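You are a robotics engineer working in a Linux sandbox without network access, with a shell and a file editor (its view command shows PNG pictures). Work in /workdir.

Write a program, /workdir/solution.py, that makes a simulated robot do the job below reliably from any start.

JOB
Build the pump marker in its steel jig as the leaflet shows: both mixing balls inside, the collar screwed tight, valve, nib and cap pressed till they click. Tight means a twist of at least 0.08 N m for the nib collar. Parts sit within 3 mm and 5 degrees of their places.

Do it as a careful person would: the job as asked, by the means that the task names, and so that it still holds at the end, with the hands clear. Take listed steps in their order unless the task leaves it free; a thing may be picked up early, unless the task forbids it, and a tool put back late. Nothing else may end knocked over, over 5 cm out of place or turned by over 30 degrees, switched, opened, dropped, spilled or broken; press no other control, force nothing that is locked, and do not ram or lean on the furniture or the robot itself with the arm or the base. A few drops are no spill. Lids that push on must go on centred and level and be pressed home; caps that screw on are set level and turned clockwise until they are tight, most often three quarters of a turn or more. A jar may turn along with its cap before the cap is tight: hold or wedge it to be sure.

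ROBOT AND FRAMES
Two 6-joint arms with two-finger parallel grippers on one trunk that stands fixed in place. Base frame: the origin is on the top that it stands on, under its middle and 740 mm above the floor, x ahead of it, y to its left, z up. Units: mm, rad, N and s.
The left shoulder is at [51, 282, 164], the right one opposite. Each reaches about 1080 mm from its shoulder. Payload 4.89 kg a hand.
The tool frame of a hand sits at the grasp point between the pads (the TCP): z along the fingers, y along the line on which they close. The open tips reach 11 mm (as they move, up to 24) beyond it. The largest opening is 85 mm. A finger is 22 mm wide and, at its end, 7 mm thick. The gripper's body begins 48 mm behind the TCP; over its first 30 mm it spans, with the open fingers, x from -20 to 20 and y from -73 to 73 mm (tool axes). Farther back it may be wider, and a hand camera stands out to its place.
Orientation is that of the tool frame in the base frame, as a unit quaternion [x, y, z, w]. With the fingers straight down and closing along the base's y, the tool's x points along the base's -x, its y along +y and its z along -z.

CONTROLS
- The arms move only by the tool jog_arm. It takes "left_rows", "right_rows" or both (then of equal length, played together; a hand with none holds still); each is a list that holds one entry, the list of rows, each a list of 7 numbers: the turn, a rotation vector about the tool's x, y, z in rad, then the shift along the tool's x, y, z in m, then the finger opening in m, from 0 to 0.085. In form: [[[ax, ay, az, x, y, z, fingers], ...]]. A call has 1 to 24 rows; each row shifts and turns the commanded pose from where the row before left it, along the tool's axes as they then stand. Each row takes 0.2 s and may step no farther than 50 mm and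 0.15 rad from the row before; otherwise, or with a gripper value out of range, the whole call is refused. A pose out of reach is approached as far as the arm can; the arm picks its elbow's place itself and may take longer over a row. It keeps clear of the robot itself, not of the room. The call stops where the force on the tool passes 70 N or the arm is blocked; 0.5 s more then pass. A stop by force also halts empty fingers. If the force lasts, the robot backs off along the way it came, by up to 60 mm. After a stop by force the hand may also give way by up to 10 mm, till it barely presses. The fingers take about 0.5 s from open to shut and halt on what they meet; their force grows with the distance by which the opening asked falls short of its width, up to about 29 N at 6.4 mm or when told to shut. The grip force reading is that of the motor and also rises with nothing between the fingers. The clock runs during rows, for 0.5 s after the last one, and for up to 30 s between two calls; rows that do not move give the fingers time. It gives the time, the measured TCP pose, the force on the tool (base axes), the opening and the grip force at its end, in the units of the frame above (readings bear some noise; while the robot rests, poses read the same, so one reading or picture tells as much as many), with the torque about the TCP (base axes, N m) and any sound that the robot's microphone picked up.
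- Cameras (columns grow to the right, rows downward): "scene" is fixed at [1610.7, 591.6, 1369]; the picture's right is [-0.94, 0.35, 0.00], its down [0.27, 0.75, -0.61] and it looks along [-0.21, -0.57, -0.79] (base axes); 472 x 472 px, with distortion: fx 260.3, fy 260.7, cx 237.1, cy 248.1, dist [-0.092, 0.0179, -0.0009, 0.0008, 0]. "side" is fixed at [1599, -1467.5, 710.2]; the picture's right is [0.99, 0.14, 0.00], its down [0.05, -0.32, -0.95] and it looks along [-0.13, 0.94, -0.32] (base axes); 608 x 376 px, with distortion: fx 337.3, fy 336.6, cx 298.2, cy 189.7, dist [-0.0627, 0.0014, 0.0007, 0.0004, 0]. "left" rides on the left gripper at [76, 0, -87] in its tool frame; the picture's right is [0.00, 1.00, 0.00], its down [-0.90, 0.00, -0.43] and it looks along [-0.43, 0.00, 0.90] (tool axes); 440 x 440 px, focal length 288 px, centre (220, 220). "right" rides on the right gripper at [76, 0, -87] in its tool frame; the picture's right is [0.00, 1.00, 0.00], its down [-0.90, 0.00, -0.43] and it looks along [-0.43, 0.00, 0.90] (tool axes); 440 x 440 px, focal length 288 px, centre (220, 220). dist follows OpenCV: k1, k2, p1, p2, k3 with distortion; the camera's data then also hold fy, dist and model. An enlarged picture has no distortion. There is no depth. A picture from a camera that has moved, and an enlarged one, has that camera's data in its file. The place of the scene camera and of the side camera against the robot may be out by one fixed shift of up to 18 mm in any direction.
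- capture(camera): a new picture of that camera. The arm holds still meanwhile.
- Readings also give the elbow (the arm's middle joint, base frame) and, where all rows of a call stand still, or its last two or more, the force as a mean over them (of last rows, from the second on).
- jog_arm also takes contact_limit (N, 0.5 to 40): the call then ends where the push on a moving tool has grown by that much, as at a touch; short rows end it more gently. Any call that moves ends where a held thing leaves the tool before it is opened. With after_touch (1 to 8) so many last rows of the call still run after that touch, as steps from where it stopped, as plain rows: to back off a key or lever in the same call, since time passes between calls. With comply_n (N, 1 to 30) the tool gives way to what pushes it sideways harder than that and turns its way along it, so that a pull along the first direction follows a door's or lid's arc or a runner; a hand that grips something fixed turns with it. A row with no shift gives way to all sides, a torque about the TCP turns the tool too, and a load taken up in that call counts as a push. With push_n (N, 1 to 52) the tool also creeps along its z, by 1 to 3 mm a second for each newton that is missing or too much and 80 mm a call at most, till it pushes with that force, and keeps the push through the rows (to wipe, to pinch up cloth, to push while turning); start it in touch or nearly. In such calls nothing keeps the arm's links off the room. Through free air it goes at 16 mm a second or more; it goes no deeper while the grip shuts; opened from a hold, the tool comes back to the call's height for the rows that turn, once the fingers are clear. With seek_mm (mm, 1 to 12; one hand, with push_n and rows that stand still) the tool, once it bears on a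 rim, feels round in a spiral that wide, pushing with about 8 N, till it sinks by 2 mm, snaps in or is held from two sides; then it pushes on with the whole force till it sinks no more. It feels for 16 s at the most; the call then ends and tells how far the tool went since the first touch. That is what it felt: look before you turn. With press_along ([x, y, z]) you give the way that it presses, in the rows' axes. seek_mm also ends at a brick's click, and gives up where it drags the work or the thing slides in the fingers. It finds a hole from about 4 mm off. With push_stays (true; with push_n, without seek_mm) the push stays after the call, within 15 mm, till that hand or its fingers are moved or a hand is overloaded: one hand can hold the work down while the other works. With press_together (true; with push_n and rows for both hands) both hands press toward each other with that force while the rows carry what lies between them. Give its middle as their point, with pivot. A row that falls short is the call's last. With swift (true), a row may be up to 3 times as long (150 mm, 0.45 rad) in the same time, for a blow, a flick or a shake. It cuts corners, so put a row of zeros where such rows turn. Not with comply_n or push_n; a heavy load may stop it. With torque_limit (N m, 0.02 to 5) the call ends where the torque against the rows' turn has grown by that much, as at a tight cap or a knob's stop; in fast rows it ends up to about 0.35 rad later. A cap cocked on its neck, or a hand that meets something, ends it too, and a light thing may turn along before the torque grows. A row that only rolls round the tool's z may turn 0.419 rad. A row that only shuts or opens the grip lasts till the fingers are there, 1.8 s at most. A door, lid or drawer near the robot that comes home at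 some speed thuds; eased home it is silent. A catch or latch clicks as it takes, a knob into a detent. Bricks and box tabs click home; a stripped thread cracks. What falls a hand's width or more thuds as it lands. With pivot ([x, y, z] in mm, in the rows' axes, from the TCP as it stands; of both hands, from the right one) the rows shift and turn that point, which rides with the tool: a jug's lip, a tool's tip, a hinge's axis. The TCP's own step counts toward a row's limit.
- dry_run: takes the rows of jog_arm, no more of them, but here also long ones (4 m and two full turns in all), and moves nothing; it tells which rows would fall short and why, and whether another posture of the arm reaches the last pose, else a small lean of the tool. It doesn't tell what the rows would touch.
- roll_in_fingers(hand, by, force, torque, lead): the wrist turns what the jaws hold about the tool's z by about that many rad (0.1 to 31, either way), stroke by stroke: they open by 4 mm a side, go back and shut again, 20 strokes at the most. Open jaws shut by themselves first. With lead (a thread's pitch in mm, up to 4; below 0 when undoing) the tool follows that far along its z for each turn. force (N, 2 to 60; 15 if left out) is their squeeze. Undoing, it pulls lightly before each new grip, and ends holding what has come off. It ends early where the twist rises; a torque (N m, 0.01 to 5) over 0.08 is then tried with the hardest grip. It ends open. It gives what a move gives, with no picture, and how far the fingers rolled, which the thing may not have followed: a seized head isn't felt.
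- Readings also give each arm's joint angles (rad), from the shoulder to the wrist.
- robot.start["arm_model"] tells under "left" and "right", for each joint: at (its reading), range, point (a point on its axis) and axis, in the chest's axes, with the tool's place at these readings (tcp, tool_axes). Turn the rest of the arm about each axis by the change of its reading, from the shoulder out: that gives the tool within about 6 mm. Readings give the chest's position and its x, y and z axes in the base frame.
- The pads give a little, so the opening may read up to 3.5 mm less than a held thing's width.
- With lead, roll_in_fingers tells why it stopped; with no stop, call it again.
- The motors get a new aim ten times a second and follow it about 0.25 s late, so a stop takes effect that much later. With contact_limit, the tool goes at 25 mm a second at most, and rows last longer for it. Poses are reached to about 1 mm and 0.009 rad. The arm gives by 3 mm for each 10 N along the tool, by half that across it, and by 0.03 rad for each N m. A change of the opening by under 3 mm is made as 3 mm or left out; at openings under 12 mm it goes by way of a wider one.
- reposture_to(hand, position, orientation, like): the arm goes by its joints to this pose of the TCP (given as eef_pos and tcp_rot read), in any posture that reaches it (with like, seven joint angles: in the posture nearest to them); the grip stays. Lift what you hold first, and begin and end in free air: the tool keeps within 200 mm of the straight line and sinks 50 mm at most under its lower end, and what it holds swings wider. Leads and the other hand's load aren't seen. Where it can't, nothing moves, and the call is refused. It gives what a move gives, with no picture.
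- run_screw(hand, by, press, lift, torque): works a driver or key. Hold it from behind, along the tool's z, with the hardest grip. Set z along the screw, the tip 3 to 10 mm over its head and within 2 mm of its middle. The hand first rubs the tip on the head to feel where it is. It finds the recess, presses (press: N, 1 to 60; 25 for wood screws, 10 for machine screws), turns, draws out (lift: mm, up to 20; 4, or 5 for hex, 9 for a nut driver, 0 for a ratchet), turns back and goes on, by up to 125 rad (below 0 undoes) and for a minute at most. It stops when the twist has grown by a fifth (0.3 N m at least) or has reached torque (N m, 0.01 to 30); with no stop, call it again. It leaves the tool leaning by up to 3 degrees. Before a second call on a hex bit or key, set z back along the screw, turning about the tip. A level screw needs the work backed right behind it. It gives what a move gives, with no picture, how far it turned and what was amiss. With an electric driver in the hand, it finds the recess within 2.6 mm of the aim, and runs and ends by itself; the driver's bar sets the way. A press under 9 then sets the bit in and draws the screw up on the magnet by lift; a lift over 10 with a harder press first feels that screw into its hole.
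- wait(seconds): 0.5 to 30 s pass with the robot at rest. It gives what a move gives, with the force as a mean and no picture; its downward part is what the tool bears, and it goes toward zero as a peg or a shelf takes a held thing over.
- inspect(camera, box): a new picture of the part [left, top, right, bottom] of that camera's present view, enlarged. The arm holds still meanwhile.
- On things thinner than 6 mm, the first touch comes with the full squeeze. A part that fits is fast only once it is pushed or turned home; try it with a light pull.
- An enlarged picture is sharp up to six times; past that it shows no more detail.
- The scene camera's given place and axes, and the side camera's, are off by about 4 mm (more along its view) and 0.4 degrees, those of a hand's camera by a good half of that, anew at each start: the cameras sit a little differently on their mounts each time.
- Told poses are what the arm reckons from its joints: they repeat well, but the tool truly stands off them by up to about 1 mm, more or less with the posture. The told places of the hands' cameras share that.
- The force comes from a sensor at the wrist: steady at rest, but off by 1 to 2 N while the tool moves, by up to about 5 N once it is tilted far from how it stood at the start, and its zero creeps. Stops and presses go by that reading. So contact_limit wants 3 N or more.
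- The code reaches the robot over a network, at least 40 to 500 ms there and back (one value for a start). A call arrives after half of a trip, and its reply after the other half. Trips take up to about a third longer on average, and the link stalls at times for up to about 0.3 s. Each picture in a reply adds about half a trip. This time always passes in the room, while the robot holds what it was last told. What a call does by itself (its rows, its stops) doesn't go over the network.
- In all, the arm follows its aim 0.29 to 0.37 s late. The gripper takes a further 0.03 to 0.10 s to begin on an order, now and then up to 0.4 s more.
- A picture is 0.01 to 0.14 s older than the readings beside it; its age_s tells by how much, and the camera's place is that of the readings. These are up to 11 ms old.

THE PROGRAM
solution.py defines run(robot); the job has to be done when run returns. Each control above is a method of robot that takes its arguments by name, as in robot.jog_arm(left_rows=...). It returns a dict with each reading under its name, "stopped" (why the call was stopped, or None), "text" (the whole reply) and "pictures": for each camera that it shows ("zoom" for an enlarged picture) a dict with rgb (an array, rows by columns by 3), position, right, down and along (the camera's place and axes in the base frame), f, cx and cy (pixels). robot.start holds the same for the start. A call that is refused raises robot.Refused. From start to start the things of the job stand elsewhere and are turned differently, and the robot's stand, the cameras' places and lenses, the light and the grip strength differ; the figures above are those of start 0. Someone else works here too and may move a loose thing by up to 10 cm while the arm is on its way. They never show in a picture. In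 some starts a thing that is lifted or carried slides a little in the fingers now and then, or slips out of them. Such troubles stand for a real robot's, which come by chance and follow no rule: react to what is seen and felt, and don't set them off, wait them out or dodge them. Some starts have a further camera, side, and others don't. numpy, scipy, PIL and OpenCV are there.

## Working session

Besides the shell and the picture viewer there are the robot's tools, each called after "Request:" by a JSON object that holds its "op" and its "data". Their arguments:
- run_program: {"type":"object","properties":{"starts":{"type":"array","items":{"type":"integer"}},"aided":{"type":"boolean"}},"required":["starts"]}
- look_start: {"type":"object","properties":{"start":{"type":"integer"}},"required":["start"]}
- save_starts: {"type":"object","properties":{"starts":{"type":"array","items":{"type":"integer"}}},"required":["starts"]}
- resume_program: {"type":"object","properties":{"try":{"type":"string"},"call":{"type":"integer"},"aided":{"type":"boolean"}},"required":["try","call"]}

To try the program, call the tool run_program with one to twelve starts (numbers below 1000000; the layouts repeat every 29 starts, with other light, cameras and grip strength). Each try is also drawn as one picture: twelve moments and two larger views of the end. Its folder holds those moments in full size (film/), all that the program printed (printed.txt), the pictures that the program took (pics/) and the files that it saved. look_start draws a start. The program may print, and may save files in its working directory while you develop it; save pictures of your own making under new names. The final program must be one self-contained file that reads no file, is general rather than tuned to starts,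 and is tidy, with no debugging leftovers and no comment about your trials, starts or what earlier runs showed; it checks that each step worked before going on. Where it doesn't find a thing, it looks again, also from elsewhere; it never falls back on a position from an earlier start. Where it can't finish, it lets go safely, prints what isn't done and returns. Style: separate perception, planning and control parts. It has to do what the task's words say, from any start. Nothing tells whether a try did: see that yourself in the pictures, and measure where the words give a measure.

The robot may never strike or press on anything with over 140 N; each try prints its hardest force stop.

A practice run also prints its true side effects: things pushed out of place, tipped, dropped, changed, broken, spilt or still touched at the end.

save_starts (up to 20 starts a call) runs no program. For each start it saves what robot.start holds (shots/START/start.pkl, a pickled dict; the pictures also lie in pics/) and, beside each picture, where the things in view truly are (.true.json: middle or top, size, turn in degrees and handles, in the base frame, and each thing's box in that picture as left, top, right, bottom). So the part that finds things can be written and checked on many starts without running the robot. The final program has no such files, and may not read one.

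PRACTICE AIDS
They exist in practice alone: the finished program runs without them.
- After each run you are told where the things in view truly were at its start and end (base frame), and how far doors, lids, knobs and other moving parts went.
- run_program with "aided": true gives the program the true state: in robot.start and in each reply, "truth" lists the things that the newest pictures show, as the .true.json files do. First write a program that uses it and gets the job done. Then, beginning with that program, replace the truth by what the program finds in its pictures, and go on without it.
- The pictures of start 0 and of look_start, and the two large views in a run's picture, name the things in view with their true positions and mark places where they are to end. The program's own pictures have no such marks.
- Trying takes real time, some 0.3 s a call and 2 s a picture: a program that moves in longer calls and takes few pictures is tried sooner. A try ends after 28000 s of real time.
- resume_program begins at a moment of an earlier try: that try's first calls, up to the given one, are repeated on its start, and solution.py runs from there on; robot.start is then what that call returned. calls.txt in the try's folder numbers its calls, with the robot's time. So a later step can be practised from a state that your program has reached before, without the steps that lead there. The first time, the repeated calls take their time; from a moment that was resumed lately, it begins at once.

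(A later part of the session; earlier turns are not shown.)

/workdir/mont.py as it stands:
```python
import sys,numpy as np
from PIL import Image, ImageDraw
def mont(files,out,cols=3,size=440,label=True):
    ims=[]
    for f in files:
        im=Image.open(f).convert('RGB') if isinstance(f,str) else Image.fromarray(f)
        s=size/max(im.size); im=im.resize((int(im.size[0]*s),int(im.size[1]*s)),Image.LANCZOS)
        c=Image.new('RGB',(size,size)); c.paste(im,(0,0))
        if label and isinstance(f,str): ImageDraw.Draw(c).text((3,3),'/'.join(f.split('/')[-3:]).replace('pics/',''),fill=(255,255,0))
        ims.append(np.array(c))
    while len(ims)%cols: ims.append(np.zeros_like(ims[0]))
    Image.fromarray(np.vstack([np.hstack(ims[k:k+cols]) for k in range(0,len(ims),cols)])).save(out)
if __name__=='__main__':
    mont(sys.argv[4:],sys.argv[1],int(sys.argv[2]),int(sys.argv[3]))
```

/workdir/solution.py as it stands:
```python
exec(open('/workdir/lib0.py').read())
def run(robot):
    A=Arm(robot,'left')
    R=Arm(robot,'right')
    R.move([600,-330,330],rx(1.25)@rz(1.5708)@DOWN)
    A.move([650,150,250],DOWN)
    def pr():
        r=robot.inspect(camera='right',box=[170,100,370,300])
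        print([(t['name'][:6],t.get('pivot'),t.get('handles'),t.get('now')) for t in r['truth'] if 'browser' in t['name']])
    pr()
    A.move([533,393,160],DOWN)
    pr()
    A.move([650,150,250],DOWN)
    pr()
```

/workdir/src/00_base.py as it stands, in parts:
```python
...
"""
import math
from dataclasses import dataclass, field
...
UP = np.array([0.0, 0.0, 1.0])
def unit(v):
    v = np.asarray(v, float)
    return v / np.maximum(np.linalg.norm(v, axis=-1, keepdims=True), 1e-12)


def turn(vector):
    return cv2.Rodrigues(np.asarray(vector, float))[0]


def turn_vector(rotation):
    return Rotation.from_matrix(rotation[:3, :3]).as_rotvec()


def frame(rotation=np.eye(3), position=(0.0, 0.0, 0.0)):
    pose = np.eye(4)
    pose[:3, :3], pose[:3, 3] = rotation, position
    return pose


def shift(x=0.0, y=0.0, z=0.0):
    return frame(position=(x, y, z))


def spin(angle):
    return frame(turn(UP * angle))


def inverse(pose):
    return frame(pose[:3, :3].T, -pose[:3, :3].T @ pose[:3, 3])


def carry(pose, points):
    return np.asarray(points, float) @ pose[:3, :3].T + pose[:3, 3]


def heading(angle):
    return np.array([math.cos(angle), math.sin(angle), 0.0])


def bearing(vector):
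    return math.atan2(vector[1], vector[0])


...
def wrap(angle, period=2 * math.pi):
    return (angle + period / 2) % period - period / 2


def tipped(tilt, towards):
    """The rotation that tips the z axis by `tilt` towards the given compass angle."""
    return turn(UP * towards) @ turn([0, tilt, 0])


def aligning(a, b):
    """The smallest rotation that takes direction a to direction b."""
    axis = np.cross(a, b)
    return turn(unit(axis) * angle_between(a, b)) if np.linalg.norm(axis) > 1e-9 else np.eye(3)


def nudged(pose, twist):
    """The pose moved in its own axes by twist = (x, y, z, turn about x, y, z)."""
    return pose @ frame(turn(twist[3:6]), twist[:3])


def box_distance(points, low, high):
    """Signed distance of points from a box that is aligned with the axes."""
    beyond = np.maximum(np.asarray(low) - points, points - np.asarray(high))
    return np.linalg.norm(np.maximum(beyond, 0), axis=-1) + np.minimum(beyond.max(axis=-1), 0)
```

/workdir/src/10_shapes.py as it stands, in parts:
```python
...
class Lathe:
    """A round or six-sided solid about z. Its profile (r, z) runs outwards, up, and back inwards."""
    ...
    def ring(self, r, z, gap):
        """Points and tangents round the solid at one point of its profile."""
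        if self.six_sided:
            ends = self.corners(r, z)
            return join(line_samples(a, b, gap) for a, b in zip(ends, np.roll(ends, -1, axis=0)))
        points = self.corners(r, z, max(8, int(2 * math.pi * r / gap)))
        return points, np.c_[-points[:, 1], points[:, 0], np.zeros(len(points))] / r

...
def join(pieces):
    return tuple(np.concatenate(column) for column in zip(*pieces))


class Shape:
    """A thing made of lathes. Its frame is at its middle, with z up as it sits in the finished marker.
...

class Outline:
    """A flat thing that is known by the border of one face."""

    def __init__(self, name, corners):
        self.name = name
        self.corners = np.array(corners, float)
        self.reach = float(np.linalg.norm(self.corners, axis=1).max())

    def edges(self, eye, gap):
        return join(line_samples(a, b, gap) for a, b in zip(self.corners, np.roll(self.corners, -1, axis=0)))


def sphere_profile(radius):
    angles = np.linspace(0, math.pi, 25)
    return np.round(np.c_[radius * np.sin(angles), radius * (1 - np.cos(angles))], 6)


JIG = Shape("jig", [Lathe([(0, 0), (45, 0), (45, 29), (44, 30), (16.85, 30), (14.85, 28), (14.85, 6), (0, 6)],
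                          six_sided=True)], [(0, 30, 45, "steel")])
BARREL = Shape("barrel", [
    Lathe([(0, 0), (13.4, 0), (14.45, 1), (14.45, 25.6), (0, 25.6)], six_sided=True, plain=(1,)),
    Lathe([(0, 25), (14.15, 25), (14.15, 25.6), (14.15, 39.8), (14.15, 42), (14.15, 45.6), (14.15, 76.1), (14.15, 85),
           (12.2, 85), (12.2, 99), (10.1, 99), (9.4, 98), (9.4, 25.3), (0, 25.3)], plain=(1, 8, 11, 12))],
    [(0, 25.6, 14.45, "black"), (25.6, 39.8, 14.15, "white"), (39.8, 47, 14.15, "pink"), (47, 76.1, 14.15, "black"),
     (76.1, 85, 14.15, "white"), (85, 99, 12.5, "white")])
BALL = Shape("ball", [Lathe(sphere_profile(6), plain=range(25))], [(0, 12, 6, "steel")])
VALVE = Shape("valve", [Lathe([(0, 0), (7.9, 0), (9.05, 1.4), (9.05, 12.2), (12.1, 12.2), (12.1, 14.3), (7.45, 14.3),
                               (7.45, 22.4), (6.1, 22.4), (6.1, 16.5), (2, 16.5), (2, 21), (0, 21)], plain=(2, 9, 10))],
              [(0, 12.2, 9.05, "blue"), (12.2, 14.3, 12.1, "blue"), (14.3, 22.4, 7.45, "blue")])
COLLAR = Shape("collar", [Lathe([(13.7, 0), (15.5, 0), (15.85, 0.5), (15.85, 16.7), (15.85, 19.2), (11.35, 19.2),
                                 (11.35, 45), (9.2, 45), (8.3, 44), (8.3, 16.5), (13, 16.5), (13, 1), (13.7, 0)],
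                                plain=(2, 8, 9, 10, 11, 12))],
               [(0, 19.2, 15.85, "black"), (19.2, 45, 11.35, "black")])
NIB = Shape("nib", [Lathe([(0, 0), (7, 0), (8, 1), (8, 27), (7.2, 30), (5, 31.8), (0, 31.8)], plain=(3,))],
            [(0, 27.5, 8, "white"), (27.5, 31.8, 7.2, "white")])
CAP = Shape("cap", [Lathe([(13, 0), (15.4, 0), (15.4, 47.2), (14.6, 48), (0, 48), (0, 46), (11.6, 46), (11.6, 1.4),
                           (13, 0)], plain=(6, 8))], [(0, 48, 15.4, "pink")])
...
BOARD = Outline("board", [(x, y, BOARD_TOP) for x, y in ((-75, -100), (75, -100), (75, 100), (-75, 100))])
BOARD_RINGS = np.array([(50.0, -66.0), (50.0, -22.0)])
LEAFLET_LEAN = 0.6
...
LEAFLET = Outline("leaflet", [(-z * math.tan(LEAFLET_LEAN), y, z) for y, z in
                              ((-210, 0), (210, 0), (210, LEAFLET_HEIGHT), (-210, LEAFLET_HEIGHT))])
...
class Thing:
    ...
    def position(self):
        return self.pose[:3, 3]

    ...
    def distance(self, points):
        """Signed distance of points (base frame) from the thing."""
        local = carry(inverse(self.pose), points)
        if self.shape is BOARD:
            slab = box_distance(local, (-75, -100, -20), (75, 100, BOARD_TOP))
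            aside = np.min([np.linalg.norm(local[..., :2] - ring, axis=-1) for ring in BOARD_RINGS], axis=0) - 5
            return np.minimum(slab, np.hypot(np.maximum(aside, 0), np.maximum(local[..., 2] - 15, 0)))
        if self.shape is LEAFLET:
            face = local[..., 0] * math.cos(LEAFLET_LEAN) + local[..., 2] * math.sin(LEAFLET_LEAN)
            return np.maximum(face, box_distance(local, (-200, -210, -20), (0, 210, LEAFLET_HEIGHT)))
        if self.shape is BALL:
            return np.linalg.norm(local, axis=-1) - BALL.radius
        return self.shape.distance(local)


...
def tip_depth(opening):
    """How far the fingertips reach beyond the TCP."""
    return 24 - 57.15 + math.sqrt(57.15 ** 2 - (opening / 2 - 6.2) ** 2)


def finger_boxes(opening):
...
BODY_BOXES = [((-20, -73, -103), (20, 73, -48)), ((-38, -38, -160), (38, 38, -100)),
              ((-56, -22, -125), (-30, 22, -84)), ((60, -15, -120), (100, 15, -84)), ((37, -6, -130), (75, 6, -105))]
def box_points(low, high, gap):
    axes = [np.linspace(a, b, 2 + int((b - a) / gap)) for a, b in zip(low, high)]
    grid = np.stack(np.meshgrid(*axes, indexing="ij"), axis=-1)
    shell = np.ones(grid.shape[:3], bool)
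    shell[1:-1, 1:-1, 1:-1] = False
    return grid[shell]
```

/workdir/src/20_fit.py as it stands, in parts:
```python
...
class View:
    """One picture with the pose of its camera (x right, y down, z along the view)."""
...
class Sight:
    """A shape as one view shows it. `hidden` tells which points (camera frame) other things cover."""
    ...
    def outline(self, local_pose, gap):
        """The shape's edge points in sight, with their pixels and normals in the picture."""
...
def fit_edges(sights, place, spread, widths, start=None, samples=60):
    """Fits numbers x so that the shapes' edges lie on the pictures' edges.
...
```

```bash
cd /workdir && sed -i 's/BOARD_RINGS = np.array(\[(50.0, -66.0), (50.0, -22.0)\])/BOARD_RINGS = np.array([(44.0, -65.0), (44.0, -22.5)])/' src/10_shapes.py && python3 - <<'E'
import re
p='/workdir/src/00_base.py'
s=open(p).read()
s=s.replace('''def box_distance(''','''def between(a, b, share):
    """The pose that lies this share of the straight way from a to b."""
    return frame(a[:3, :3] @ turn(share * turn_vector(inverse(a) @ b)), a[:3, 3] + share * (b[:3, 3] - a[:3, 3]))


def apart(a, b):
    """The distance and the angle between two poses."""
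    return float(np.linalg.norm(a[:3, 3] - b[:3, 3])), float(np.linalg.norm(turn_vector(inverse(a) @ b)))


def raised(pose, height):
    return shift(z=height) @ pose


def downward(position, yaw=0.0):
    """The pose of the tool with its fingers straight down."""
    return frame(turn(UP * yaw) @ np.diag([-1.0, 1.0, -1.0]), position)


def box_distance(''')
open(p,'w').write(s)
E
cat > src/40_arm.py <<'E'


# ======================================================================================================
# Planning
# ======================================================================================================

ARM_ORIGIN = np.array([60.0, 420.0, 163.8])
UPPER_ARM, FOREARM, WRIST_ASIDE, WRIST_LINK, WRIST_TO_TCP = 425.0, 392.0, 134.0, 100.0, 242.2
JOINT_RANGES = np.array([(-2.967, 2.967), (-1.658, 1.955), (0.035, 2.862), (-1.152, 4.765), (-2.967, 2.967),
                         (-3.054, 3.054)])


def joints_for(pose):
    """The left arm's joint angles for a pose of its tool, or None where it is out of easy reach."""
    x, z = pose[:3, 0], pose[:3, 2]
    wrist = pose[:3, 3] - WRIST_TO_TCP * z - ARM_ORIGIN
    span = math.hypot(wrist[0], wrist[1])
    if span < 1.5 * WRIST_ASIDE:
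        return None
    swing = bearing(wrist) + math.asin(WRIST_ASIDE / span)
    out, side = heading(swing), heading(swing + math.pi / 2)
    link = unit(np.cross(z, side))
    ahead, above = (wrist - WRIST_LINK * link) @ out, (wrist - WRIST_LINK * link)[2]
    cosine = (ahead ** 2 + above ** 2 - UPPER_ARM ** 2 - FOREARM ** 2) / (2 * UPPER_ARM * FOREARM)
    if abs(cosine) > 0.96 or abs(z @ side) > 0.95:
        return None
    elbow = math.acos(cosine)
    shoulder = math.atan2(ahead, above) - math.atan2(FOREARM * math.sin(elbow), UPPER_ARM + FOREARM * cosine)
    joints = np.array([-swing, shoulder, elbow, shoulder + elbow + math.atan2(link[2], link @ out),
                       math.pi / 2 + math.asin(z @ side), math.atan2(np.cross(link, x) @ z, -link @ x)])
    return joints if np.all((joints > JOINT_RANGES[:, 0] + 0.1) & (joints < JOINT_RANGES[:, 1] - 0.1)) else None


def posture(joints):
    """The tool's pose at these joint angles, and balls (centres, radii) that cover the arm."""
    out, side = heading(-joints[0]), heading(math.pi / 2 - joints[0])
    bend, pitch = joints[1] + joints[2], joints[3] - joints[1] - joints[2]
    elbow = ARM_ORIGIN + UPPER_ARM * (math.sin(joints[1]) * out + math.cos(joints[1]) * UP)
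    first = elbow + FOREARM * (math.sin(bend) * out + math.cos(bend) * UP)
    link = math.cos(pitch) * out + math.sin(pitch) * UP
    z = math.sin(joints[4]) * np.cross(side, link) - math.cos(joints[4]) * side
    x = turn(-z * joints[5]) @ -link
    second = first - WRIST_ASIDE * side
    wrist = second + WRIST_LINK * link
    limbs = [(ARM_ORIGIN - 138 * side, elbow - 138 * side, 60, 9), (elbow, first, 50, 10), (first + 15 * side, second, 48, 4),
             (second - 35 * link, wrist, 48, 4), (wrist - 35 * z, wrist + 90 * z, 46, 4)]
    centres, radii = join((np.linspace(a, b, count), np.full(count, radius)) for a, b, radius, count in limbs)
    return frame(np.column_stack([x, np.cross(z, x), z]), wrist + WRIST_TO_TCP * z), centres, radii


@functools.lru_cache(maxsize=None)
def hand_points(opening):
    """Points on the hand (tool frame), each with the room that it wants beyond that of the fingertips."""
    fingers = [(box_points(low, high, 3.0 if high[2] > 0 else 6.0)) for low, high in finger_boxes(opening)]
    body = [box_points(low, high, 12.0) for low, high in BODY_BOXES]
    points = np.concatenate(fingers + body)
    return points, np.clip(0.1 * (tip_depth(opening) - 10 - points[:, 2]), 0, 8)


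class World:
    """What is known of the things on the bench."""

    NEAR = 40.0
    RACK_FROM_BOARD = np.array([-125.0, 340.0, 260.0])

    def __init__(self):
        self.things = []
        self.rack = None

    def all(self, shape):
        return [thing for thing in self.things if thing.shape is shape]

    def one(self, shape):
        return next(iter(self.all(shape)), None)

    def distance(self, points, ignore=()):
        """How far each point is from the bench and the things on it (at most NEAR)."""
        nearest = np.minimum(points[..., 2], self.NEAR)
        for thing in self.things:
            if thing not in ignore:
                near = np.abs(points - thing.position).max(axis=-1) < thing.shape.reach + self.NEAR
                if near.any():
                    nearest[near] = np.minimum(nearest[near], thing.distance(points[near]))
        return nearest

    def arm_room(self, joints):
        """How far the arm's links stay from the bench, the things and the rack of prints on the left."""
        _, centres, radii = posture(joints)
        nearest = centres[:, 2]
        for thing in self.things:
            nearest = np.minimum(nearest, thing.distance(centres))
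        if self.rack is not None:
            x, y, z = (centres - self.rack).T
            nearest = np.minimum(nearest, np.maximum(np.maximum((np.abs(x) - y) / math.sqrt(2), -y), -z))
        return float((nearest - radii).min())

    def room(self, pose, opening, ignore=(), load=None):
        """The least gap round the hand and its load (points in the tool's frame); negative if out of reach."""
        joints = joints_for(pose)
        if joints is None or self.arm_room(joints) < 12:
            return -1.0
        points, wanted = hand_points(round(opening))
        gap = (self.distance(carry(pose, points), ignore) - wanted).min()
        return float(gap if load is None else min(gap, self.distance(carry(pose, load), ignore).min()))


def sweep(start, goal):
    """Poses from start to goal, evenly through the joint angles."""
    first, last = joints_for(start), joints_for(goal)
    if first is None or last is None:
        return None
    count = 1 + int(max(np.abs(last - first).max() / 0.11, apart(start, goal)[0] / 35))
    return [posture(first + (last - first) * k / count)[0] for k in range(1, count)] + [goal]


def straight(start, goal, step=15.0):
    distance, angle = apart(start, goal)
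    count = 1 + int(max(distance / step, angle / 0.1))
    return [between(start, goal, k / count) for k in range(1, count + 1)]


def plan_route(world, start, goal, opening, load=None):
    """Poses that lead from start to goal, over the things where they are in the way; None if there are none."""
    def room(poses):
        return min(world.room(pose, opening, load=load) for pose in poses)

    def over(pose, level):
        return raised(pose, max(level - pose[2, 3], 0))

    middle = downward((520, 120, 330))
    for wanted in (25.0, 8.0):
        for level, by_middle in [(level, by) for by in (False, True) for level in (0, 90, 150, 210, 270, 340)]:
            leave, arrive = over(start, level), over(goal, level)
            stops = [leave, middle, arrive] if by_middle else [leave, arrive]
            legs = [sweep(a, b) for a, b in zip(stops[:-1], stops[1:])]
            if any(leg is None for leg in legs):
                continue
            across = [pose for leg in legs for pose in leg]
            ends = room([start]), room([goal])
            allowed = [min(wanted, ends[0] - 0.5 + 0.15 * apart(start, pose)[0], ends[1] - 0.5 + 0.15 * apart(goal, pose)[0])
                       for pose in across]
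            if (all(room([pose]) >= least for pose, least in zip(across, allowed))
                    and room(straight(start, leave)) >= min(ends[0] - 0.5, 3) and room(straight(arrive, goal)) >= min(ends[1] - 0.5, 3)):
                return [leave] + across + [goal]
    return None
E
cat > src/50_control.py <<'E'


# ======================================================================================================
# Control
# ======================================================================================================

class Trouble(Exception):
    """A step that did not work."""


class Hand:
    """Moves one hand and keeps track of where it is and where it is told to be."""

    ROWS_PER_CALL = 24

    def __init__(self, robot, side):
        self.robot, self.side = robot, side
        self._note(robot.start)
        self.aim, self.opening = self.pose, min(self.width, 85.0)

    def _note(self, reply):
        self.reply = reply
        self.pose = frame(Rotation.from_quat(reply[self.side + "_tcp_rot"]).as_matrix(), reply[self.side + "_eef_pos"])
        self.force = np.array(reply[self.side + "_contact_force"], float)
        self.torque = np.array(reply[self.side + "_ft_torque"], float)
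        self.width = float(reply[self.side + "_grip_width"])

    def jog(self, steps, **options):
        """Plays steps (each a pose in the axes that the step before left); tells why it stopped, if it did."""
        rows = [[float(v) for v in (*turn_vector(step), *step[:3, 3] / 1000, self.opening / 1000)] for step in steps]
        self._note(self.robot.jog_arm(**{self.side + "_rows": [rows]}, **options))
        for step in steps:
            self.aim = self.aim @ step
        distance, angle = apart(self.aim, self.pose)
        if self.reply["stopped"] or "push_n" in options or distance > 12 or angle > 0.1:
            self.aim = self.pose
        return self.reply["stopped"]

    def follow(self, poses, step=40.0, **options):
        """Goes through the poses in straight lines, `step` mm to a row at most; tells why it stopped, if it did."""
        steps, at = [], self.aim
        for pose in poses:
            distance, angle = apart(at, pose)
            count = math.ceil(max(distance / step, angle / 0.14) - 1e-4)
            stations = [between(at, pose, k / max(count, 1)) for k in range(count + 1)]
            steps += [inverse(a) @ b for a, b in zip(stations[:-1], stations[1:])]
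            at = stations[-1]
        for first in range(0, len(steps), self.ROWS_PER_CALL):
            stopped = self.jog(steps[first:first + self.ROWS_PER_CALL], **options)
            if stopped:
                return stopped
        return None

    def settle(self, pose):
        """Takes out what is left between the measured pose and this one; only in free air."""
        for _ in range(2):
            distance, angle = apart(self.pose, pose)
            if distance < 0.35 and angle < 0.006:
                break
            self.follow([self.aim @ inverse(self.pose) @ pose])

    def grip(self, opening):
        self.opening = float(np.clip(opening, 0, 85))
        self.jog([np.eye(4)] * 3)
        return self.width

    def rest(self):
        self._note(self.robot.wait(seconds=0.5))
        return self.force
E
sed -i 's/^import math$/import functools\nimport math/' src/00_base.py
cat > build.py <<'E'
import glob,sys
parts=sorted(glob.glob('/workdir/src/*.py'))+sys.argv[1:]
open('/workdir/solution.py','w').write(''.join(open(p).read() for p in parts))
E
cat > dev.py <<'E'
import glob,pickle,json,sys,time,os
for _f in sorted(glob.glob('/workdir/src/*.py')): exec(compile(open(_f).read(),_f,'exec'))
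from mont import mont
np.set_printoptions(suppress=True,precision=3,linewidth=200)
exec(open('/workdir/devlib.py').read())
E
cat > devlib.py <<'E'

import pickle,time
SHAPES={'jig':JIG,'barrel':BARREL,'ball':BALL,'valve':VALVE,'collar':COLLAR,'nib':NIB,'cap':CAP,'board':BOARD,'leaflet':LEAFLET}
def shape_of(t): return SHAPES.get(t['name'].split()[-1])
def draw(view,shape,pose,hidden=None,im=None,col=(255,255,0)):
    im=view.rgb.copy() if im is None else im
    _,px,_=Sight(view,shape,hidden).outline(inverse(view.pose)@pose,max(0.8,3*(inverse(view.pose)@pose)[2,3]/view.f))
    for u in px: cv2.circle(im,(int(u[0]*16),int(u[1]*16)),10,col,-1,cv2.LINE_AA,4)
    return im
def LOG(*a):
    with open('log.txt','a') as f: print(*[np.round(x,2).tolist() if isinstance(x,(np.ndarray,float,np.floating)) else x for x in a],file=f)
E
python3 - <<'E'
exec(open('/workdir/dev.py').read())
for d in ('runs/010_start0','runs/006_start4'):
    pass
for s in range(3):
    st=pickle.load(open(f'/workdir/shots/{s}/start.pkl','rb'))
    P=frame(Rotation.from_quat(st['left_tcp_rot']).as_matrix(),st['left_eef_pos'])
    q=joints_for(P); print(q,st['left_joint angles'],apart(posture(q)[0],P))
print(list(st))
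rng=np.random.default_rng(0)
for i in range(5):
    P=frame(turn(rng.normal(size=3)*.6))@downward((0,0,0)); P[:3,3]=(500,100,150)
    q=joints_for(P); print(q, q is not None and apart(posture(q)[0],P))
print(len(hand_points(30)[0]))
E
```

```text
[ 0.068 -0.089  1.816  1.726  1.571  0.068] [0.068, -0.089, 0.0, 1.817, 1.726, 1.571, 0.068] (1.1368683772161603e-13, 1.828820052041285e-16)
[-0.348 -0.208  1.901  1.693  1.569 -0.348] [-0.349, -0.208, 0.0, 1.902, 1.695, 1.569, -0.347] (5.684341886080802e-14, 3.419215125315434e-16)
[ 0.147 -0.022  1.582  1.56   1.571  0.147] [0.147, -0.021, 0.0, 1.583, 1.562, 1.571, 0.148] (1.632702903446565e-13, 2.498885010627477e-16)
['stopped', 'text', 'time', 'left_eef_pos', 'left_tcp_rot', 'left_contact_force', 'left_ft_torque', 'left_grip_width', 'left_grasp_force', 'left_joint angles', 'left_elbow', 'right_eef_pos', 'right_tcp_rot', 'right_contact_force', 'right_ft_torque', 'right_grip_width', 'right_grasp_force', 'right_joint angles', 'right_elbow', 'chest position', 'chest axes', 'pictures', 'arm_model']
[0.429 0.204 1.877 2.101 1.678 0.812] (6.961868572213853e-14, 2.3977562475039423e-16)
[0.483 0.158 2.032 2.425 1.8   0.675] (2.4490543551698474e-13, 6.201857067859271e-16)
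[0.584 0.696 1.198 1.023 2.042 0.348] (2.0346847496847933e-13, 2.706700734031424e-16)
[0.067 0.143 2.401 3.069 0.872 0.289] (2.0097183471152322e-13, 7.34509485122737e-16)
[-0.07   0.426  1.875  1.209  0.469 -1.678] (1.7053025658242404e-13, 3.000458058464823e-16)
2702
```

```bash
cd /workdir && python3 - <<'E'
exec(open('/workdir/dev.py').read())
out=set()
for s in range(69):
    st=pickle.load(open(f'/workdir/shots/{s}/start.pkl','rb'))
    P=frame(Rotation.from_quat(st['left_tcp_rot']).as_matrix(),st['left_eef_pos'])
    p=st['pictures']['left']; d,a=apart(View(p).told,P@CAMERA_MOUNT)
    out.add((p['f'],p['cx'],p['cy'],p['rgb'].shape,round(d),round(a,2),'dist' in p))
print(out)
print(st['text'][:1500])
E
cat dev_shape2.py | head -40
```

```text
{(287.8, 220.0, 220.0, (440, 440, 3), 0, 0.0, False), (287.8, 220.0, 220.0, (440, 440, 3), 1, 0.0, False)}
time: 0.0
left_eef_pos: [440.9, 347.0, 314.8]
left_tcp_rot: [0.0, 1.0, 0.0, 0.0]
left_contact_force: [-0.1, -0.1, 0.0]
left_ft_torque: [0.01, -0.02, 0.0]
left_grip_width: 85.1
left_grasp_force: 0.0
left_joint angles: [-0.164, -0.305, 0.0, 1.908, 1.602, 1.571, -0.164]
left_elbow: [-64.9, 392.1, 569.2]
right_eef_pos: [587.4, -142.8, 294.5]
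right_tcp_rot: [0.0, 1.0, 0.001, -0.001]
right_contact_force: [0.0, 0.1, 0.1]
right_ft_torque: [-0.01, 0.0, 0.0]
right_grip_width: 85.1
right_grasp_force: 0.0
right_joint angles: [0.257, 0.216, 0.0, 1.464, 1.679, 1.569, 0.255]
right_elbow: [146.1, -390.1, 579.2]
chest position: [0.1, -0.0, 164.1]
chest axes: [[1.0, 0.0, 0.0], [0.0, 1.0, 0.0], [0.0, 0.0, 1.0]]
from dev_shape import *
np.set_printoptions(suppress=True,linewidth=200)
logs={s:pickle.load(open(f'runs/010_start{s}/log.pkl','rb')) for s in (0,25,10)}
def search(views,S,t):
    best=None
    sights=[Sight(v,S) for v in views]
    tilt=math.radians(t['tilt'])
    for az in (np.arange(12)*math.pi/6 if t['tilt']>5 else [math.radians(t['yaw'])]):
        T0=frame(tipped(tilt,az),t['centre'])
        x,sh=fit_edges(sights,lambda x:[inverse(v.pose)@nudged(T0,x) for v in views],[2,2,2,.2,.2,.1],[2,1.5,1,.6,.4],samples=40)
        if best is None or np.mean(sh)>best[0]: best=(np.mean(sh),nudged(T0,x))
    return best[1]
def joint(k,groups,widths,free_cam=False):
    # groups: list of [views,T]
    for width in widths:
        S=mk(k); nv=[len(d['profile']) for d in P[k]]; off=np.r_[0,np.cumsum(nv)]; NP=2*off[-1]
        N=NP+12*len(groups); blocks=[]; shares=[]
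        for gi,(views,T) in enumerate(groups):
            for v in views:
                L=inverse(v.pose)@T; pts,px,nr=Sight(v,S).outline(L,0.7)
                sc=v.f/L[2,3]; sg=max(.8,width*sc)
                o,st=v.edges_across(px,nr,3*sg,1.0)
                J=np.zeros((len(pts),N))
                d=lambda q,LL=L:((v.pixels(carry(LL,q))-px)*nr).sum(1)
                for j in range(6):
                    e=np.zeros(6);e[j]=1e-4; J[:,NP+12*gi+j]=d(pts,nudged(L,e))/1e-4
                    if free_cam: J[:,NP+12*gi+6+j]=d(pts,inverse(nudged(v.pose,e))@T)/1e-4
                bd=np.full(len(pts),1e9); 
                q=pts+S.foot
                for li,la in enumerate(S.lathes):
                    r=la.radius_of(q); rz_=np.c_[r,q[:,2]]
                    Jr=d(pts+np.c_[pts[:,:2]/r[:,None],0*r]*1e-3)/1e-3; Jz=d(pts+UP*1e-3)/1e-3
                    for a in range(len(la.profile)-1):
                        A,B=la.profile[a],la.profile[a+1]
                        tt=np.clip((rz_-A)@(B-A)/max(1e-9,(B-A)@(B-A)),0,1); dist=np.linalg.norm(A+tt[:,None]*(B-A)-rz_,axis=1)
                        m=dist<bd-1e-6; bd[m]=dist[m]; J[m,:NP]=0
                        for b,w in ((a,1-tt),(a+1,tt)):
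                            J[m,2*(off[li]+b)]=(Jr*w)[m]; J[m,2*(off[li]+b)+1]=(Jz*w)[m]
                blocks.append((o/sg,st,J/sg))
        spread=np.r_[np.full(NP,.3),np.tile([1,1,1,.05,.05,.05,1,1,1,.003,.003,.003],len(groups))]
```

```bash
cd /workdir && cat > src/55_camera.py <<'E'


class Camera:
    """Takes pictures with the left hand's camera."""

    def __init__(self, hand):
        self.hand = hand
        self.correction = np.eye(4)
        picture = hand.robot.start["pictures"]["left"]
        self.f, self.size = float(picture["f"]), picture["rgb"].shape[0]

    def view(self, box=None):
        if box is None:
            return View(self.hand.robot.capture(camera="left")["pictures"]["left"], self.correction)
        reply = self.hand.robot.inspect(camera="left", box=[int(side) for side in box])
        return View(reply["pictures"]["zoom"], self.correction)

    def view_of(self, point, radius):
        """An enlarged picture of what lies within `radius` of the point."""
        local = carry(inverse(self.hand.pose @ CAMERA_MOUNT), point)
        half = int(np.clip(self.f * radius * np.linalg.norm(local) / local[2] ** 2, self.size / 12 + 1, self.size / 2))
        corner = np.clip(np.round(self.size / 2 + self.f * local[:2] / local[2] - half), 0, self.size - 2 * half)
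        return self.view([*corner, *(corner + 2 * half)])


def viewpoint(point, distance, yaw, slant):
    """A tool pose whose camera sees the point, clear of the fingers, from `slant` off the vertical."""
    inner = min(slant, 0.3)
    pose = downward((0, 0, 0), yaw) @ frame(turn([0, inner - slant, 0]))
    eye = CAMERA_MOUNT[:3, 3] + distance * np.array([-math.sin(inner), 0, math.cos(inner)])
    return shift(*(point - carry(pose, eye))) @ pose
E
cat > exp_common.py <<'E'

exec(open('/workdir/devlib.py').read())
def go(H,W,goal,load=None):
    route=plan_route(W,H.aim,goal,H.opening,load)
    if route is None: LOG('no route',goal[:3,3]); route=[goal]
    s=H.follow(route)
    if s: LOG('stopped',s)
def truth(robot):
    T={}
    for t in robot.start['truth']+robot.capture(camera='scene')['truth']:
        if shape_of(t) is not None: T[(t['name'],tuple(np.round(np.array(t['centre'])/8)))]=t
    return list(T.values())
def calibrate(H,W,C,jig):
    views=[]
    for yaw in (0,math.pi/2,-math.pi/2):
        for slant in (0.0,0.5):
            go(H,W,viewpoint(jig.position,240,yaw,slant)); views.append(C.view_of(jig.position,65))
    sights=[Sight(v,JIG) for v in views]; T0=jig.pose
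    def place(x):
        K=nudged(np.eye(4),x[:6]); T=T0@shift(x[6],x[7],0)@spin(x[8])
        return [inverse(v.told@K)@T for v in views]
    x,sh=fit_edges(sights,place,[3,3,3,.01,.01,.01,2,2,.05],[3,2,1.5,1,.7,.5,.3,.2,.2],samples=150)
    C.correction=nudged(np.eye(4),x[:6]); jig.pose=T0@shift(x[6],x[7],0)@spin(x[8])
    LOG('calib',x[:3],x[3:6]*1000,x[6:],np.array(sh))
def locate(H,W,C,th,tilt=None):
    views=[]
    for yaw,slant in ((0,0.),(0.8,0.5),(-0.8,.5)):
        go(H,W,viewpoint(th.position,250 if th.shape is not BARREL else 280,yaw,slant)); views.append(C.view_of(th.position,th.shape.reach+12))
    best=None; sights=[Sight(v,th.shape) for v in views]
    for T0 in ([frame(tipped(tilt,az),th.position) for az in np.arange(12)*math.pi/6] if tilt else [th.pose]):
        x,sh=fit_edges(sights,lambda x:[inverse(v.pose)@nudged(T0,x) for v in views],[2,2,2,.2,.2,.1] if tilt else [2,2,2,.01,.01,.1],[2,1.5,1,.6,.4,.2,.2],samples=40)
        if best is None or np.mean(sh)>best[0]: best=(np.mean(sh),nudged(T0,x))
    LOG(th.shape.name,th.position,'->',best[1][:3,3],best[1][:3,2],best[0])
    th.pose=best[1]
def world_from(T):
    W=World()
    for t in T:
        S=shape_of(t); yaw=math.radians(t['yaw'])
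        if S is BOARD: P=shift(*t['centre'][:2])@spin(yaw-math.pi/2)
        elif S is LEAFLET: P=shift(*t['centre'][:2])@spin(yaw-math.pi/2)@shift(95)
        else: P=frame(turn(UP*yaw),t['centre'])
        th=Thing(S,P); th.tilt=math.radians(t['tilt']) if t['tilt']>5 else None; W.things.append(th)
    W.rack=W.one(BOARD).position+W.RACK_FROM_BOARD
    return W
def save(W,C,name):
    pickle.dump(([(t.shape.name,t.pose) for t in W.things],C.correction,W.rack),open('/workdir/v/'+name+'.pkl','wb'))
def load(robot,name):
    L,K,rack=pickle.load(open('/workdir/v/'+name+'.pkl','rb'))
    W=World(); W.things=[Thing(SHAPES[n],P) for n,P in L]; W.rack=rack
    H=Hand(robot,'left'); C=Camera.__new__(Camera); C.hand=H; C.correction=K; C.f=287.8; C.size=440
    return H,W,C
def st(H,tag=''):
    t=H.reply['text']; extra=[l for l in t.split('\n') if not l.startswith(('left_','right_','chest','time'))]
    LOG(tag,H.pose[:3,3],'F',H.force,'T',H.torque,'w',H.width,H.reply['left_grasp_force'],extra)
def tr(robot,*names):
    r=robot.capture(camera='scene')
    LOG('   truth',[(t['name'].split()[-1],t['centre'],t['yaw'],t['tilt']) for t in r['truth'] if t['name'].split()[-1] in names])
E
cat > exp1.py <<'E'
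exec(open('/workdir/exp_common.py').read())
def run(robot):
    H=Hand(robot,'left'); R=Hand(robot,'right'); C=Camera(H)
    R.follow([downward((450,-420,330))])
    T=truth(robot); W=world_from(T)
    if W.one(LEAFLET) is None: W.things.append(Thing(LEAFLET,shift(310,-60)))
    LOG([t.shape.name for t in W.things])
    calibrate(H,W,C,W.one(JIG))
    for th in W.things:
        if th.shape not in (JIG,BOARD,LEAFLET): locate(H,W,C,th,th.tilt)
    save(W,C,'w0')
    d=robot.dry_run(left_rows=[[[0,0,0,0,0,-0.05,0.085],[0,0,0,-2,0,0,0.085]]]); LOG({k:v for k,v in d.items() if not k.startswith(('left_','right_'))})
E
python3 build.py exp1.py
```

```text
(no output)
```

Request:
{"op": "run_program", "data": {"starts": [0], "aided": true}}

```text
start 0: the program crashed; ended at 46 s after 27 calls; force stops 0; side effects: none; picture: runs/014_start0/film.png
truly, at the start (base frame, mm): steel marker jig middle [483.0, -121.0, 15.0], turned -45.0 degrees; marker barrel middle [493.0, 222.0, 58.0], turned 8.0 degrees; mixing ball middle [407.0, 201.0, 14.0], turned -125.0 degrees; mixing ball middle [487.0, 60.0, 14.0], turned -26.0 degrees; pump valve middle [465.0, 108.0, 19.0], turned 4.0 degrees; nib collar middle [388.0, 111.0, 23.0], turned -36.0 degrees; felt nib middle [513.0, 145.0, 16.0], turned 20.0 degrees; pump marker cap middle [400.0, 14.0, 16.0], turned -35.0 degrees; marker parts board middle [456.0, 140.0, 8.0], turned 89.0 degrees
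truly, at the end (base frame, mm): steel marker jig middle [483.0, -121.0, 15.0], turned -45.0 degrees; marker barrel middle [493.0, 222.0, 58.0], turned 8.0 degrees; mixing ball middle [407.0, 201.0, 14.0], turned -125.0 degrees; mixing ball middle [487.0, 60.0, 14.0], turned -26.0 degrees; pump valve middle [465.0, 108.0, 19.0], turned 4.0 degrees; nib collar middle [388.0, 111.0, 23.0], turned -36.0 degrees; felt nib middle [513.0, 145.0, 16.0], turned 20.0 degrees; pump marker cap middle [400.0, 14.0, 16.0], turned -35.0 degrees; marker parts board middle [456.0, 140.0, 8.0], turned 89.0 degrees; pump marker leaflet middle [200.0, -62.0, 133.0], turned 97.0 degrees
Traceback (most recent call last):
  File "solution.py", line 726, in run
    if th.shape not in (JIG,BOARD,LEAFLET): locate(H,W,C,th,th.tilt)
                                            ~~~~~~^^^^^^^^^^^^^^^^^^
  File "<string>", line 31, in locate
  File "solution.py", line 448, in fit_edges
    points, pixels, normals = sight.outline(poses[i], 2 * math.pi * sight.shape.reach / samples)
                              ~~~~~~~~~~~~~^^^^^^^^^^^^^^^^^^^^^^^^^^^^^^^^^^^^^^^^^^^^^^^^^^^^^
  File "solution.py", line 422, in outline
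    points, tangents = self.shape.edges(eye, gap)
                       ~~~~~~~~~~~~~~~~^^^^^^^^^^
  File "solution.py", line 234, in edges
    points, tangents = join([self._rims[gap]] + [line for lathe in self.lathes
    ^^^^^^^^^^^^^^^^
ValueError: not enough values to unpack (expected 2, got 0)
```

```bash
cd /workdir && python3 - <<'E'
p='/workdir/src/10_shapes.py'
s=open(p).read()
s=s.replace('''def sphere_profile(radius):
    angles = np.linspace(0, math.pi, 25)
    return np.round(np.c_[radius * np.sin(angles), radius * (1 - np.cos(angles))], 6)


''','')
s=s.replace('''class Outline:''','''class Sphere(Shape):
    def __init__(self, name, radius):
        angles = np.linspace(0, math.pi, 25)
        super().__init__(name, [Lathe(np.c_[radius * np.sin(angles), radius * (1 - np.cos(angles))])],
                         [(0, 2 * radius, radius, "steel")])
        self.reach = radius

    def distance(self, points):
        return np.linalg.norm(points, axis=-1) - self.radius

    def skin(self, gap=4.0):
        points, bands = super().skin(gap)
        return unit(points) * self.radius, bands

    def edges(self, eye, gap):
        points, tangents = self.lathes[0].ring(self.radius, 0.0, gap)
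        facing = aligning(UP, unit(eye))
        return points @ facing.T, tangents @ facing.T


class Outline:''')
s=s.replace('''BALL = Shape("ball", [Lathe(sphere_profile(6), plain=range(25))], [(0, 12, 6, "steel")])''','BALL = Sphere("ball", 6.0)')
s=s.replace('''        if self.shape is BALL:
            return np.linalg.norm(local, axis=-1) - BALL.radius
''','')
open(p,'w').write(s)
E
python3 build.py exp1.py; cat runs/014_start0/log.txt
```

```text
['jig', 'barrel', 'ball', 'ball', 'valve', 'collar', 'nib', 'cap', 'board', 'leaflet']
calib [0.44, 0.85, -2.82] [-2.1, -0.82, -0.17] [-1.04, -0.28, 0.01] [0.47, 0.59, 0.58, 0.4, 0.58, 0.65]
no route [463.41, 252.47, 233.56]
barrel [493.0, 222.0, 58.0] -> [492.52, 222.36, 57.86] [0.0, 0.0, 1.0] 0.51
no route [483.0, 201.0, 177.0]
```

Request:
{"op": "run_program", "data": {"starts": [0], "aided": true}}

```text
start 0: the program crashed; ended at 51 s after 28 calls; force stops 0; side effects: none; picture: runs/015_start0/film.png
truly, at the start (base frame, mm): steel marker jig middle [483.0, -121.0, 15.0], turned -45.0 degrees; marker barrel middle [493.0, 222.0, 58.0], turned 8.0 degrees; mixing ball middle [407.0, 201.0, 14.0], turned -125.0 degrees; mixing ball middle [487.0, 60.0, 14.0], turned -26.0 degrees; pump valve middle [465.0, 108.0, 19.0], turned 4.0 degrees; nib collar middle [388.0, 111.0, 23.0], turned -36.0 degrees; felt nib middle [513.0, 145.0, 16.0], turned 20.0 degrees; pump marker cap middle [400.0, 14.0, 16.0], turned -35.0 degrees; marker parts board middle [456.0, 140.0, 8.0], turned 89.0 degrees
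truly, at the end (base frame, mm): steel marker jig middle [483.0, -121.0, 15.0], turned -45.0 degrees; marker barrel middle [493.0, 222.0, 58.0], turned 8.0 degrees; mixing ball middle [407.0, 201.0, 14.0], turned -125.0 degrees; mixing ball middle [487.0, 60.0, 14.0], turned -26.0 degrees; pump valve middle [465.0, 108.0, 19.0], turned 4.0 degrees; nib collar middle [388.0, 111.0, 23.0], turned -36.0 degrees; felt nib middle [513.0, 145.0, 16.0], turned 20.0 degrees; pump marker cap middle [400.0, 14.0, 16.0], turned -35.0 degrees; marker parts board middle [456.0, 140.0, 8.0], turned 89.0 degrees; pump marker leaflet middle [200.0, -62.0, 133.0], turned 97.0 degrees
Traceback (most recent call last):
  File "solution.py", line 739, in run
    if th.shape not in (JIG,BOARD,LEAFLET): locate(H,W,C,th,th.tilt)
                                            ~~~~~~^^^^^^^^^^^^^^^^^^
  File "<string>", line 28, in locate
  File "<string>", line 6, in go
  File "solution.py", line 678, in follow
    stopped = self.jog(steps[first:first + self.ROWS_PER_CALL], **options)
  File "solution.py", line 663, in jog
    distance, angle = apart(self.aim, self.pose)
                      ~~~~~^^^^^^^^^^^^^^^^^^^^^
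  File "solution.py", line 99, in apart
    return float(np.linalg.norm(a[:3, 3] - b[:3, 3])), float(np.linalg.norm(turn_vector(inverse(a) @ b)))
                                                                            ~~~~~~~~~~~^^^^^^^^^^^^^^^^
  File "solution.py", line 35, in turn_vector
    return Rotation.from_matrix(rotation[:3, :3]).as_rotvec()
           ~~~~~~~~~~~~~~~~~~~~^^^^^^^^^^^^^^^^^^
  File "scipy/spatial/transform/_rotation.pyx", line 1143, in scipy.spatial.transform._rotation.Rotation.from_matrix
ValueError: Non-positive determinant (left-handed or null coordinate frame) in rotation matrix 0: [[ 1.13823190e+00 -9.20056521e-01  1.67090017e-03]
 [-9.20055844e-01  1.45998379e+01 -5.41441276e-02]
 [-2.00932456e-03  4.25540554e-03 -1.29749272e-05]].
```

```bash
cd /workdir && cat $(ls -d runs/*|tail -1)/log.txt; tail -3 $(ls -d runs/*|tail -1)/calls.txt | cut -c1-200
```

```text
['jig', 'barrel', 'ball', 'ball', 'valve', 'collar', 'nib', 'cap', 'board', 'leaflet']
calib [0.13, 0.73, -2.85] [-2.78, 1.68, -3.23] [-1.03, -0.25, 0.01] [0.44, 0.61, 0.52, 0.37, 0.6, 0.6]
no route [463.41, 252.47, 233.56]
barrel [493.0, 222.0, 58.0] -> [492.67, 222.56, 57.67] [0.0, -0.0, 1.0] 0.54
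no route [483.0, 201.0, 177.0]
ball [407.0, 201.0, 14.0] -> [406.24, 201.44, 13.89] [-0.0, 0.0, 1.0] 0.57
26 45.6 s jog_arm
27 45.8 s inspect
28 51.4 s jog_arm
```

```bash
cd /workdir && python3 - <<'E'
p='/workdir/src/50_control.py'
s=open(p).read()
s=s.replace('''        for step in steps:
            self.aim = self.aim @ step
''','''        for step in steps:
            self.aim = self.aim @ frame(turn(turn_vector(step)), step[:3, 3])
''')
open(p,'w').write(s)
exec(open('/workdir/dev.py').read())
exec(open('/workdir/exp_common.py').read())
T=json.load(open('shots/0/pics/000_scene.true.json'))['things']
W=world_from([t for t in T if shape_of(t)]); W.things.append(Thing(LEAFLET,shift(310,-60)))
b=W.one(BARREL).position
for P in (viewpoint(b,280,.8,.5),viewpoint(b,280,-.8,.5),viewpoint(W.one(BALL).position,250,0,0)):
    print(P[:3,3],joints_for(P),W.arm_room(joints_for(P)),W.room(P,85))
    _,c,r=posture(joints_for(P)); 
    for t in W.things: print(t.shape.name,round((t.distance(c)-r).min()),end=' ')
E
```

```text
[463.411 191.534 233.556] [ 0.318 -0.088  1.984  1.984  1.75   1.11 ] 88.69892575879129 32.0
jig 373 barrel 236 ball 320 ball 335 valve 311 collar 298 nib 311 cap 327 board 329 leaflet 107 [463.411 252.466 233.556] [-0.003 -0.245  2.124  2.02   1.427 -0.793] -3.7195868913432832 -1.0
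jig 434 barrel 236 ball 320 ball 377 valve 341 collar 317 nib 332 cap 375 board 300 leaflet 81 [483. 201. 177.] [0.193 0.009 2.01  2.018 1.571 0.193] 55.793768897799 32.0
jig 354 barrel 176 ball 272 ball 293 valve 265 collar 262 nib 257 cap 300 board 275 leaflet 94 
```

```bash
cd /workdir && sed -i 's/(first + 15 \* side, second, 48, 4)/(first, second, 48, 4)/; s/\[-125.0, 340.0, 260.0\]/[-125.0, 355.0, 260.0]/' src/40_arm.py && python3 build.py exp1.py
```

```text
(no output)
```

Request:
{"op": "run_program", "data": {"starts": [0], "aided": true}}

```text
start 0: the program crashed; ended at 99 s after 58 calls; force stops 0; side effects: none; picture: runs/016_start0/film.png
truly, at the start (base frame, mm): steel marker jig middle [483.0, -121.0, 15.0], turned -45.0 degrees; marker barrel middle [493.0, 222.0, 58.0], turned 8.0 degrees; mixing ball middle [407.0, 201.0, 14.0], turned -125.0 degrees; mixing ball middle [487.0, 60.0, 14.0], turned -26.0 degrees; pump valve middle [465.0, 108.0, 19.0], turned 4.0 degrees; nib collar middle [388.0, 111.0, 23.0], turned -36.0 degrees; felt nib middle [513.0, 145.0, 16.0], turned 20.0 degrees; pump marker cap middle [400.0, 14.0, 16.0], turned -35.0 degrees; marker parts board middle [456.0, 140.0, 8.0], turned 89.0 degrees
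truly, at the end (base frame, mm): steel marker jig middle [483.0, -121.0, 15.0], turned -45.0 degrees; marker barrel middle [493.0, 222.0, 58.0], turned 8.0 degrees; mixing ball middle [407.0, 201.0, 14.0], turned -125.0 degrees; mixing ball middle [487.0, 60.0, 14.0], turned -26.0 degrees; pump valve middle [465.0, 108.0, 19.0], turned 4.0 degrees; nib collar middle [388.0, 111.0, 23.0], turned -36.0 degrees; felt nib middle [513.0, 145.0, 16.0], turned 20.0 degrees; pump marker cap middle [400.0, 14.0, 16.0], turned -35.0 degrees; marker parts board middle [456.0, 140.0, 8.0], turned 89.0 degrees; pump marker leaflet middle [200.0, -62.0, 133.0], turned 97.0 degrees
Traceback (most recent call last):
  File "solution.py", line 741, in run
    d=robot.dry_run(left_rows=[[[0,0,0,0,0,-0.05,0.085],[0,0,0,-2,0,0,0.085]]]); LOG({k:v for k,v in d.items() if not k.startswith(('left_','right_'))})
Refused: -2 is not a number from -1.5 to 1.5
```

```bash
cd /workdir && cat $(ls -d runs/*|tail -1)/log.txt; tail -3 $(ls -d runs/*|tail -1)/calls.txt | cut -c1-200
```

```text
['jig', 'barrel', 'ball', 'ball', 'valve', 'collar', 'nib', 'cap', 'board', 'leaflet']
calib [-0.02, 1.26, -2.84] [-0.63, 1.26, -0.73] [-0.91, -0.33, 0.01] [0.5, 0.61, 0.56, 0.42, 0.57, 0.6]
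barrel [493.0, 222.0, 58.0] -> [492.67, 222.4, 57.33] [0.0, -0.0, 1.0] 0.55
ball [407.0, 201.0, 14.0] -> [405.94, 201.27, 14.08] [-0.0, 0.0, 1.0] 0.53
ball [487.0, 60.0, 14.0] -> [485.84, 60.41, 13.89] [0.0, -0.0, 1.0] 0.5
valve [465.0, 108.0, 19.0] -> [463.94, 108.04, 19.15] [-0.0, 0.0, 1.0] 0.62
collar [388.0, 111.0, 23.0] -> [386.96, 111.42, 23.65] [0.98, 0.11, -0.16] 0.46
nib [513.0, 145.0, 16.0] -> [511.55, 145.63, 16.43] [-0.34, 0.94, -0.01] 0.56
cap [400.0, 14.0, 16.0] -> [398.96, 14.29, 15.3] [0.57, 0.82, 0.01] 0.64
55 94.2 s inspect
56 98.5 s jog_arm
57 98.7 s inspect
```

```bash
cd /workdir && cat >> exp_common.py <<'E'
def tool_for(shape,width,slant,tx,tz,flip=False,az=0.0):
    z=np.array([-math.sin(slant),0,-math.cos(slant)]); y=np.array([0,-1. if flip else 1.,0])
    P=frame(np.column_stack([np.cross(y,z),y,z]),np.array([tx,0,tz])-shape.foot-z*tip_depth(width))
    return spin(az)@P
def nearest_yaw(P,want=0.0,period=2*math.pi/6):
    pass
def pick(H,W,th,G,width,back=60):
    P=th.pose@G
    LOG('room',W.room(P,width+10,ignore=[th]))
    H.grip(width+12)
    go(H,W,P@shift(z=-back)); H.settle(P@shift(z=-back))
    s=H.follow([P],step=15); H.settle(P); st(H,'at')
    H.grip(0); st(H,'gripped')
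    held=inverse(H.pose)@th.pose; W.things.remove(th)
    H.follow([raised(H.aim,60)],step=15); st(H,'lifted')
    return held
def show(C,shape,held,name,radius=None):
    v=C.view_of((C.hand.pose@held)[:3,3],radius or shape.reach+8)
    im=draw(v,shape,v.told@inverse(CAMERA_MOUNT)@held)
    cv2.imwrite(name+'.png',im[...,::-1]); return v
def descend(H,depth,step,limit=5,tag='down'):
    s=H.follow([raised(H.aim,-depth)],step=step,contact_limit=limit); st(H,tag); return s
E
cat > exp2.py <<'E'
exec(open('/workdir/exp_common.py').read())
def run(robot):
    H,W,C=load(robot,'w0'); jig=W.one(JIG); th=W.one(BARREL)
    th.pose=frame(turn(UP*bearing(th.pose[:3,0])),(*th.position[:2],57.5))
    held=pick(H,W,th,tool_for(BARREL,28.3,0,0,66,az=-bearing(th.pose[:3,0])),28.3)
    show(C,BARREL,held,'h_barrel')
    k=round(wrap(bearing(th.pose[:3,0])-bearing(jig.pose[:3,0]))/(math.pi/3))
    seat=jig.pose@spin(k*math.pi/3)@shift(z=-15+6+49.5)
    go(H,W,raised(seat,40)@inverse(held),carry(held,BARREL.skin()[0])); H.settle(raised(seat,40)@inverse(held)); st(H,'over')
    show(C,BARREL,held,'o_barrel',90)
    descend(H,46,3); LOG('barrel foot',(H.pose@held)[2,3]-49.5)
    H.grip(45); H.follow([raised(H.aim,70)]); tr(robot,'barrel','jig')
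    th.pose=seat; W.things.append(th)
    for ball in W.all(BALL):
        ball.pose=shift(*ball.position[:2],14)
        held=pick(H,W,ball,tool_for(BALL,12,0,0,2),12)
        show(C,BALL,held,'h_ball',25)
        goal=shift(*seat[:2,3],105+6-0.5)@inverse(held)
        go(H,W,raised(goal,20)); H.settle(raised(goal,20)); show(C,BALL,held,'o_ball',30)
        H.follow([goal],step=5); H.settle(goal); st(H,'ball at'); H.grip(20); st(H,'ball released'); H.follow([raised(H.aim,50)]); tr(robot,'ball')
        H.grip(85); go(H,W,viewpoint(seat[:3,3]+UP*50,150,0,0)); v=C.view_of(seat[:3,3]+UP*50,20); cv2.imwrite('inside%d.png'%len(W.all(BALL)),v.rgb[...,::-1])
    v=W.one(VALVE); v.pose=shift(*v.position[:2],8+11.2)
    held=pick(H,W,v,tool_for(VALVE,14.9,0,0,15.3),14.9)
    show(C,VALVE,held,'h_valve')
    goal=shift(*seat[:2,3],105+11.2)@inverse(held)
    go(H,W,raised(goal,10)); H.settle(raised(goal,10)); show(C,VALVE,held,'o_valve',30)
    descend(H,25,2,4); LOG('valve foot',(H.pose@held)[2,3]-11.2)
    H.rest(); st(H,'rest')
    H.grip(25); H.follow([raised(H.aim,30)]); tr(robot,'valve','barrel')
    H.grip(0); st(H,'shut')
    save(W,C,'w1')
    descend(H,40,2,4); LOG('tip',H.pose[2,3]-tip_depth(0))
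    for i in range(16):
        H.follow([raised(H.aim,-1.0)]); st(H,'press')
        if H.force[2]>55: break
    H.follow([raised(H.aim,50)]); tr(robot,'valve','barrel','jig')
E
python3 build.py exp2.py
```

```text
(no output)
```

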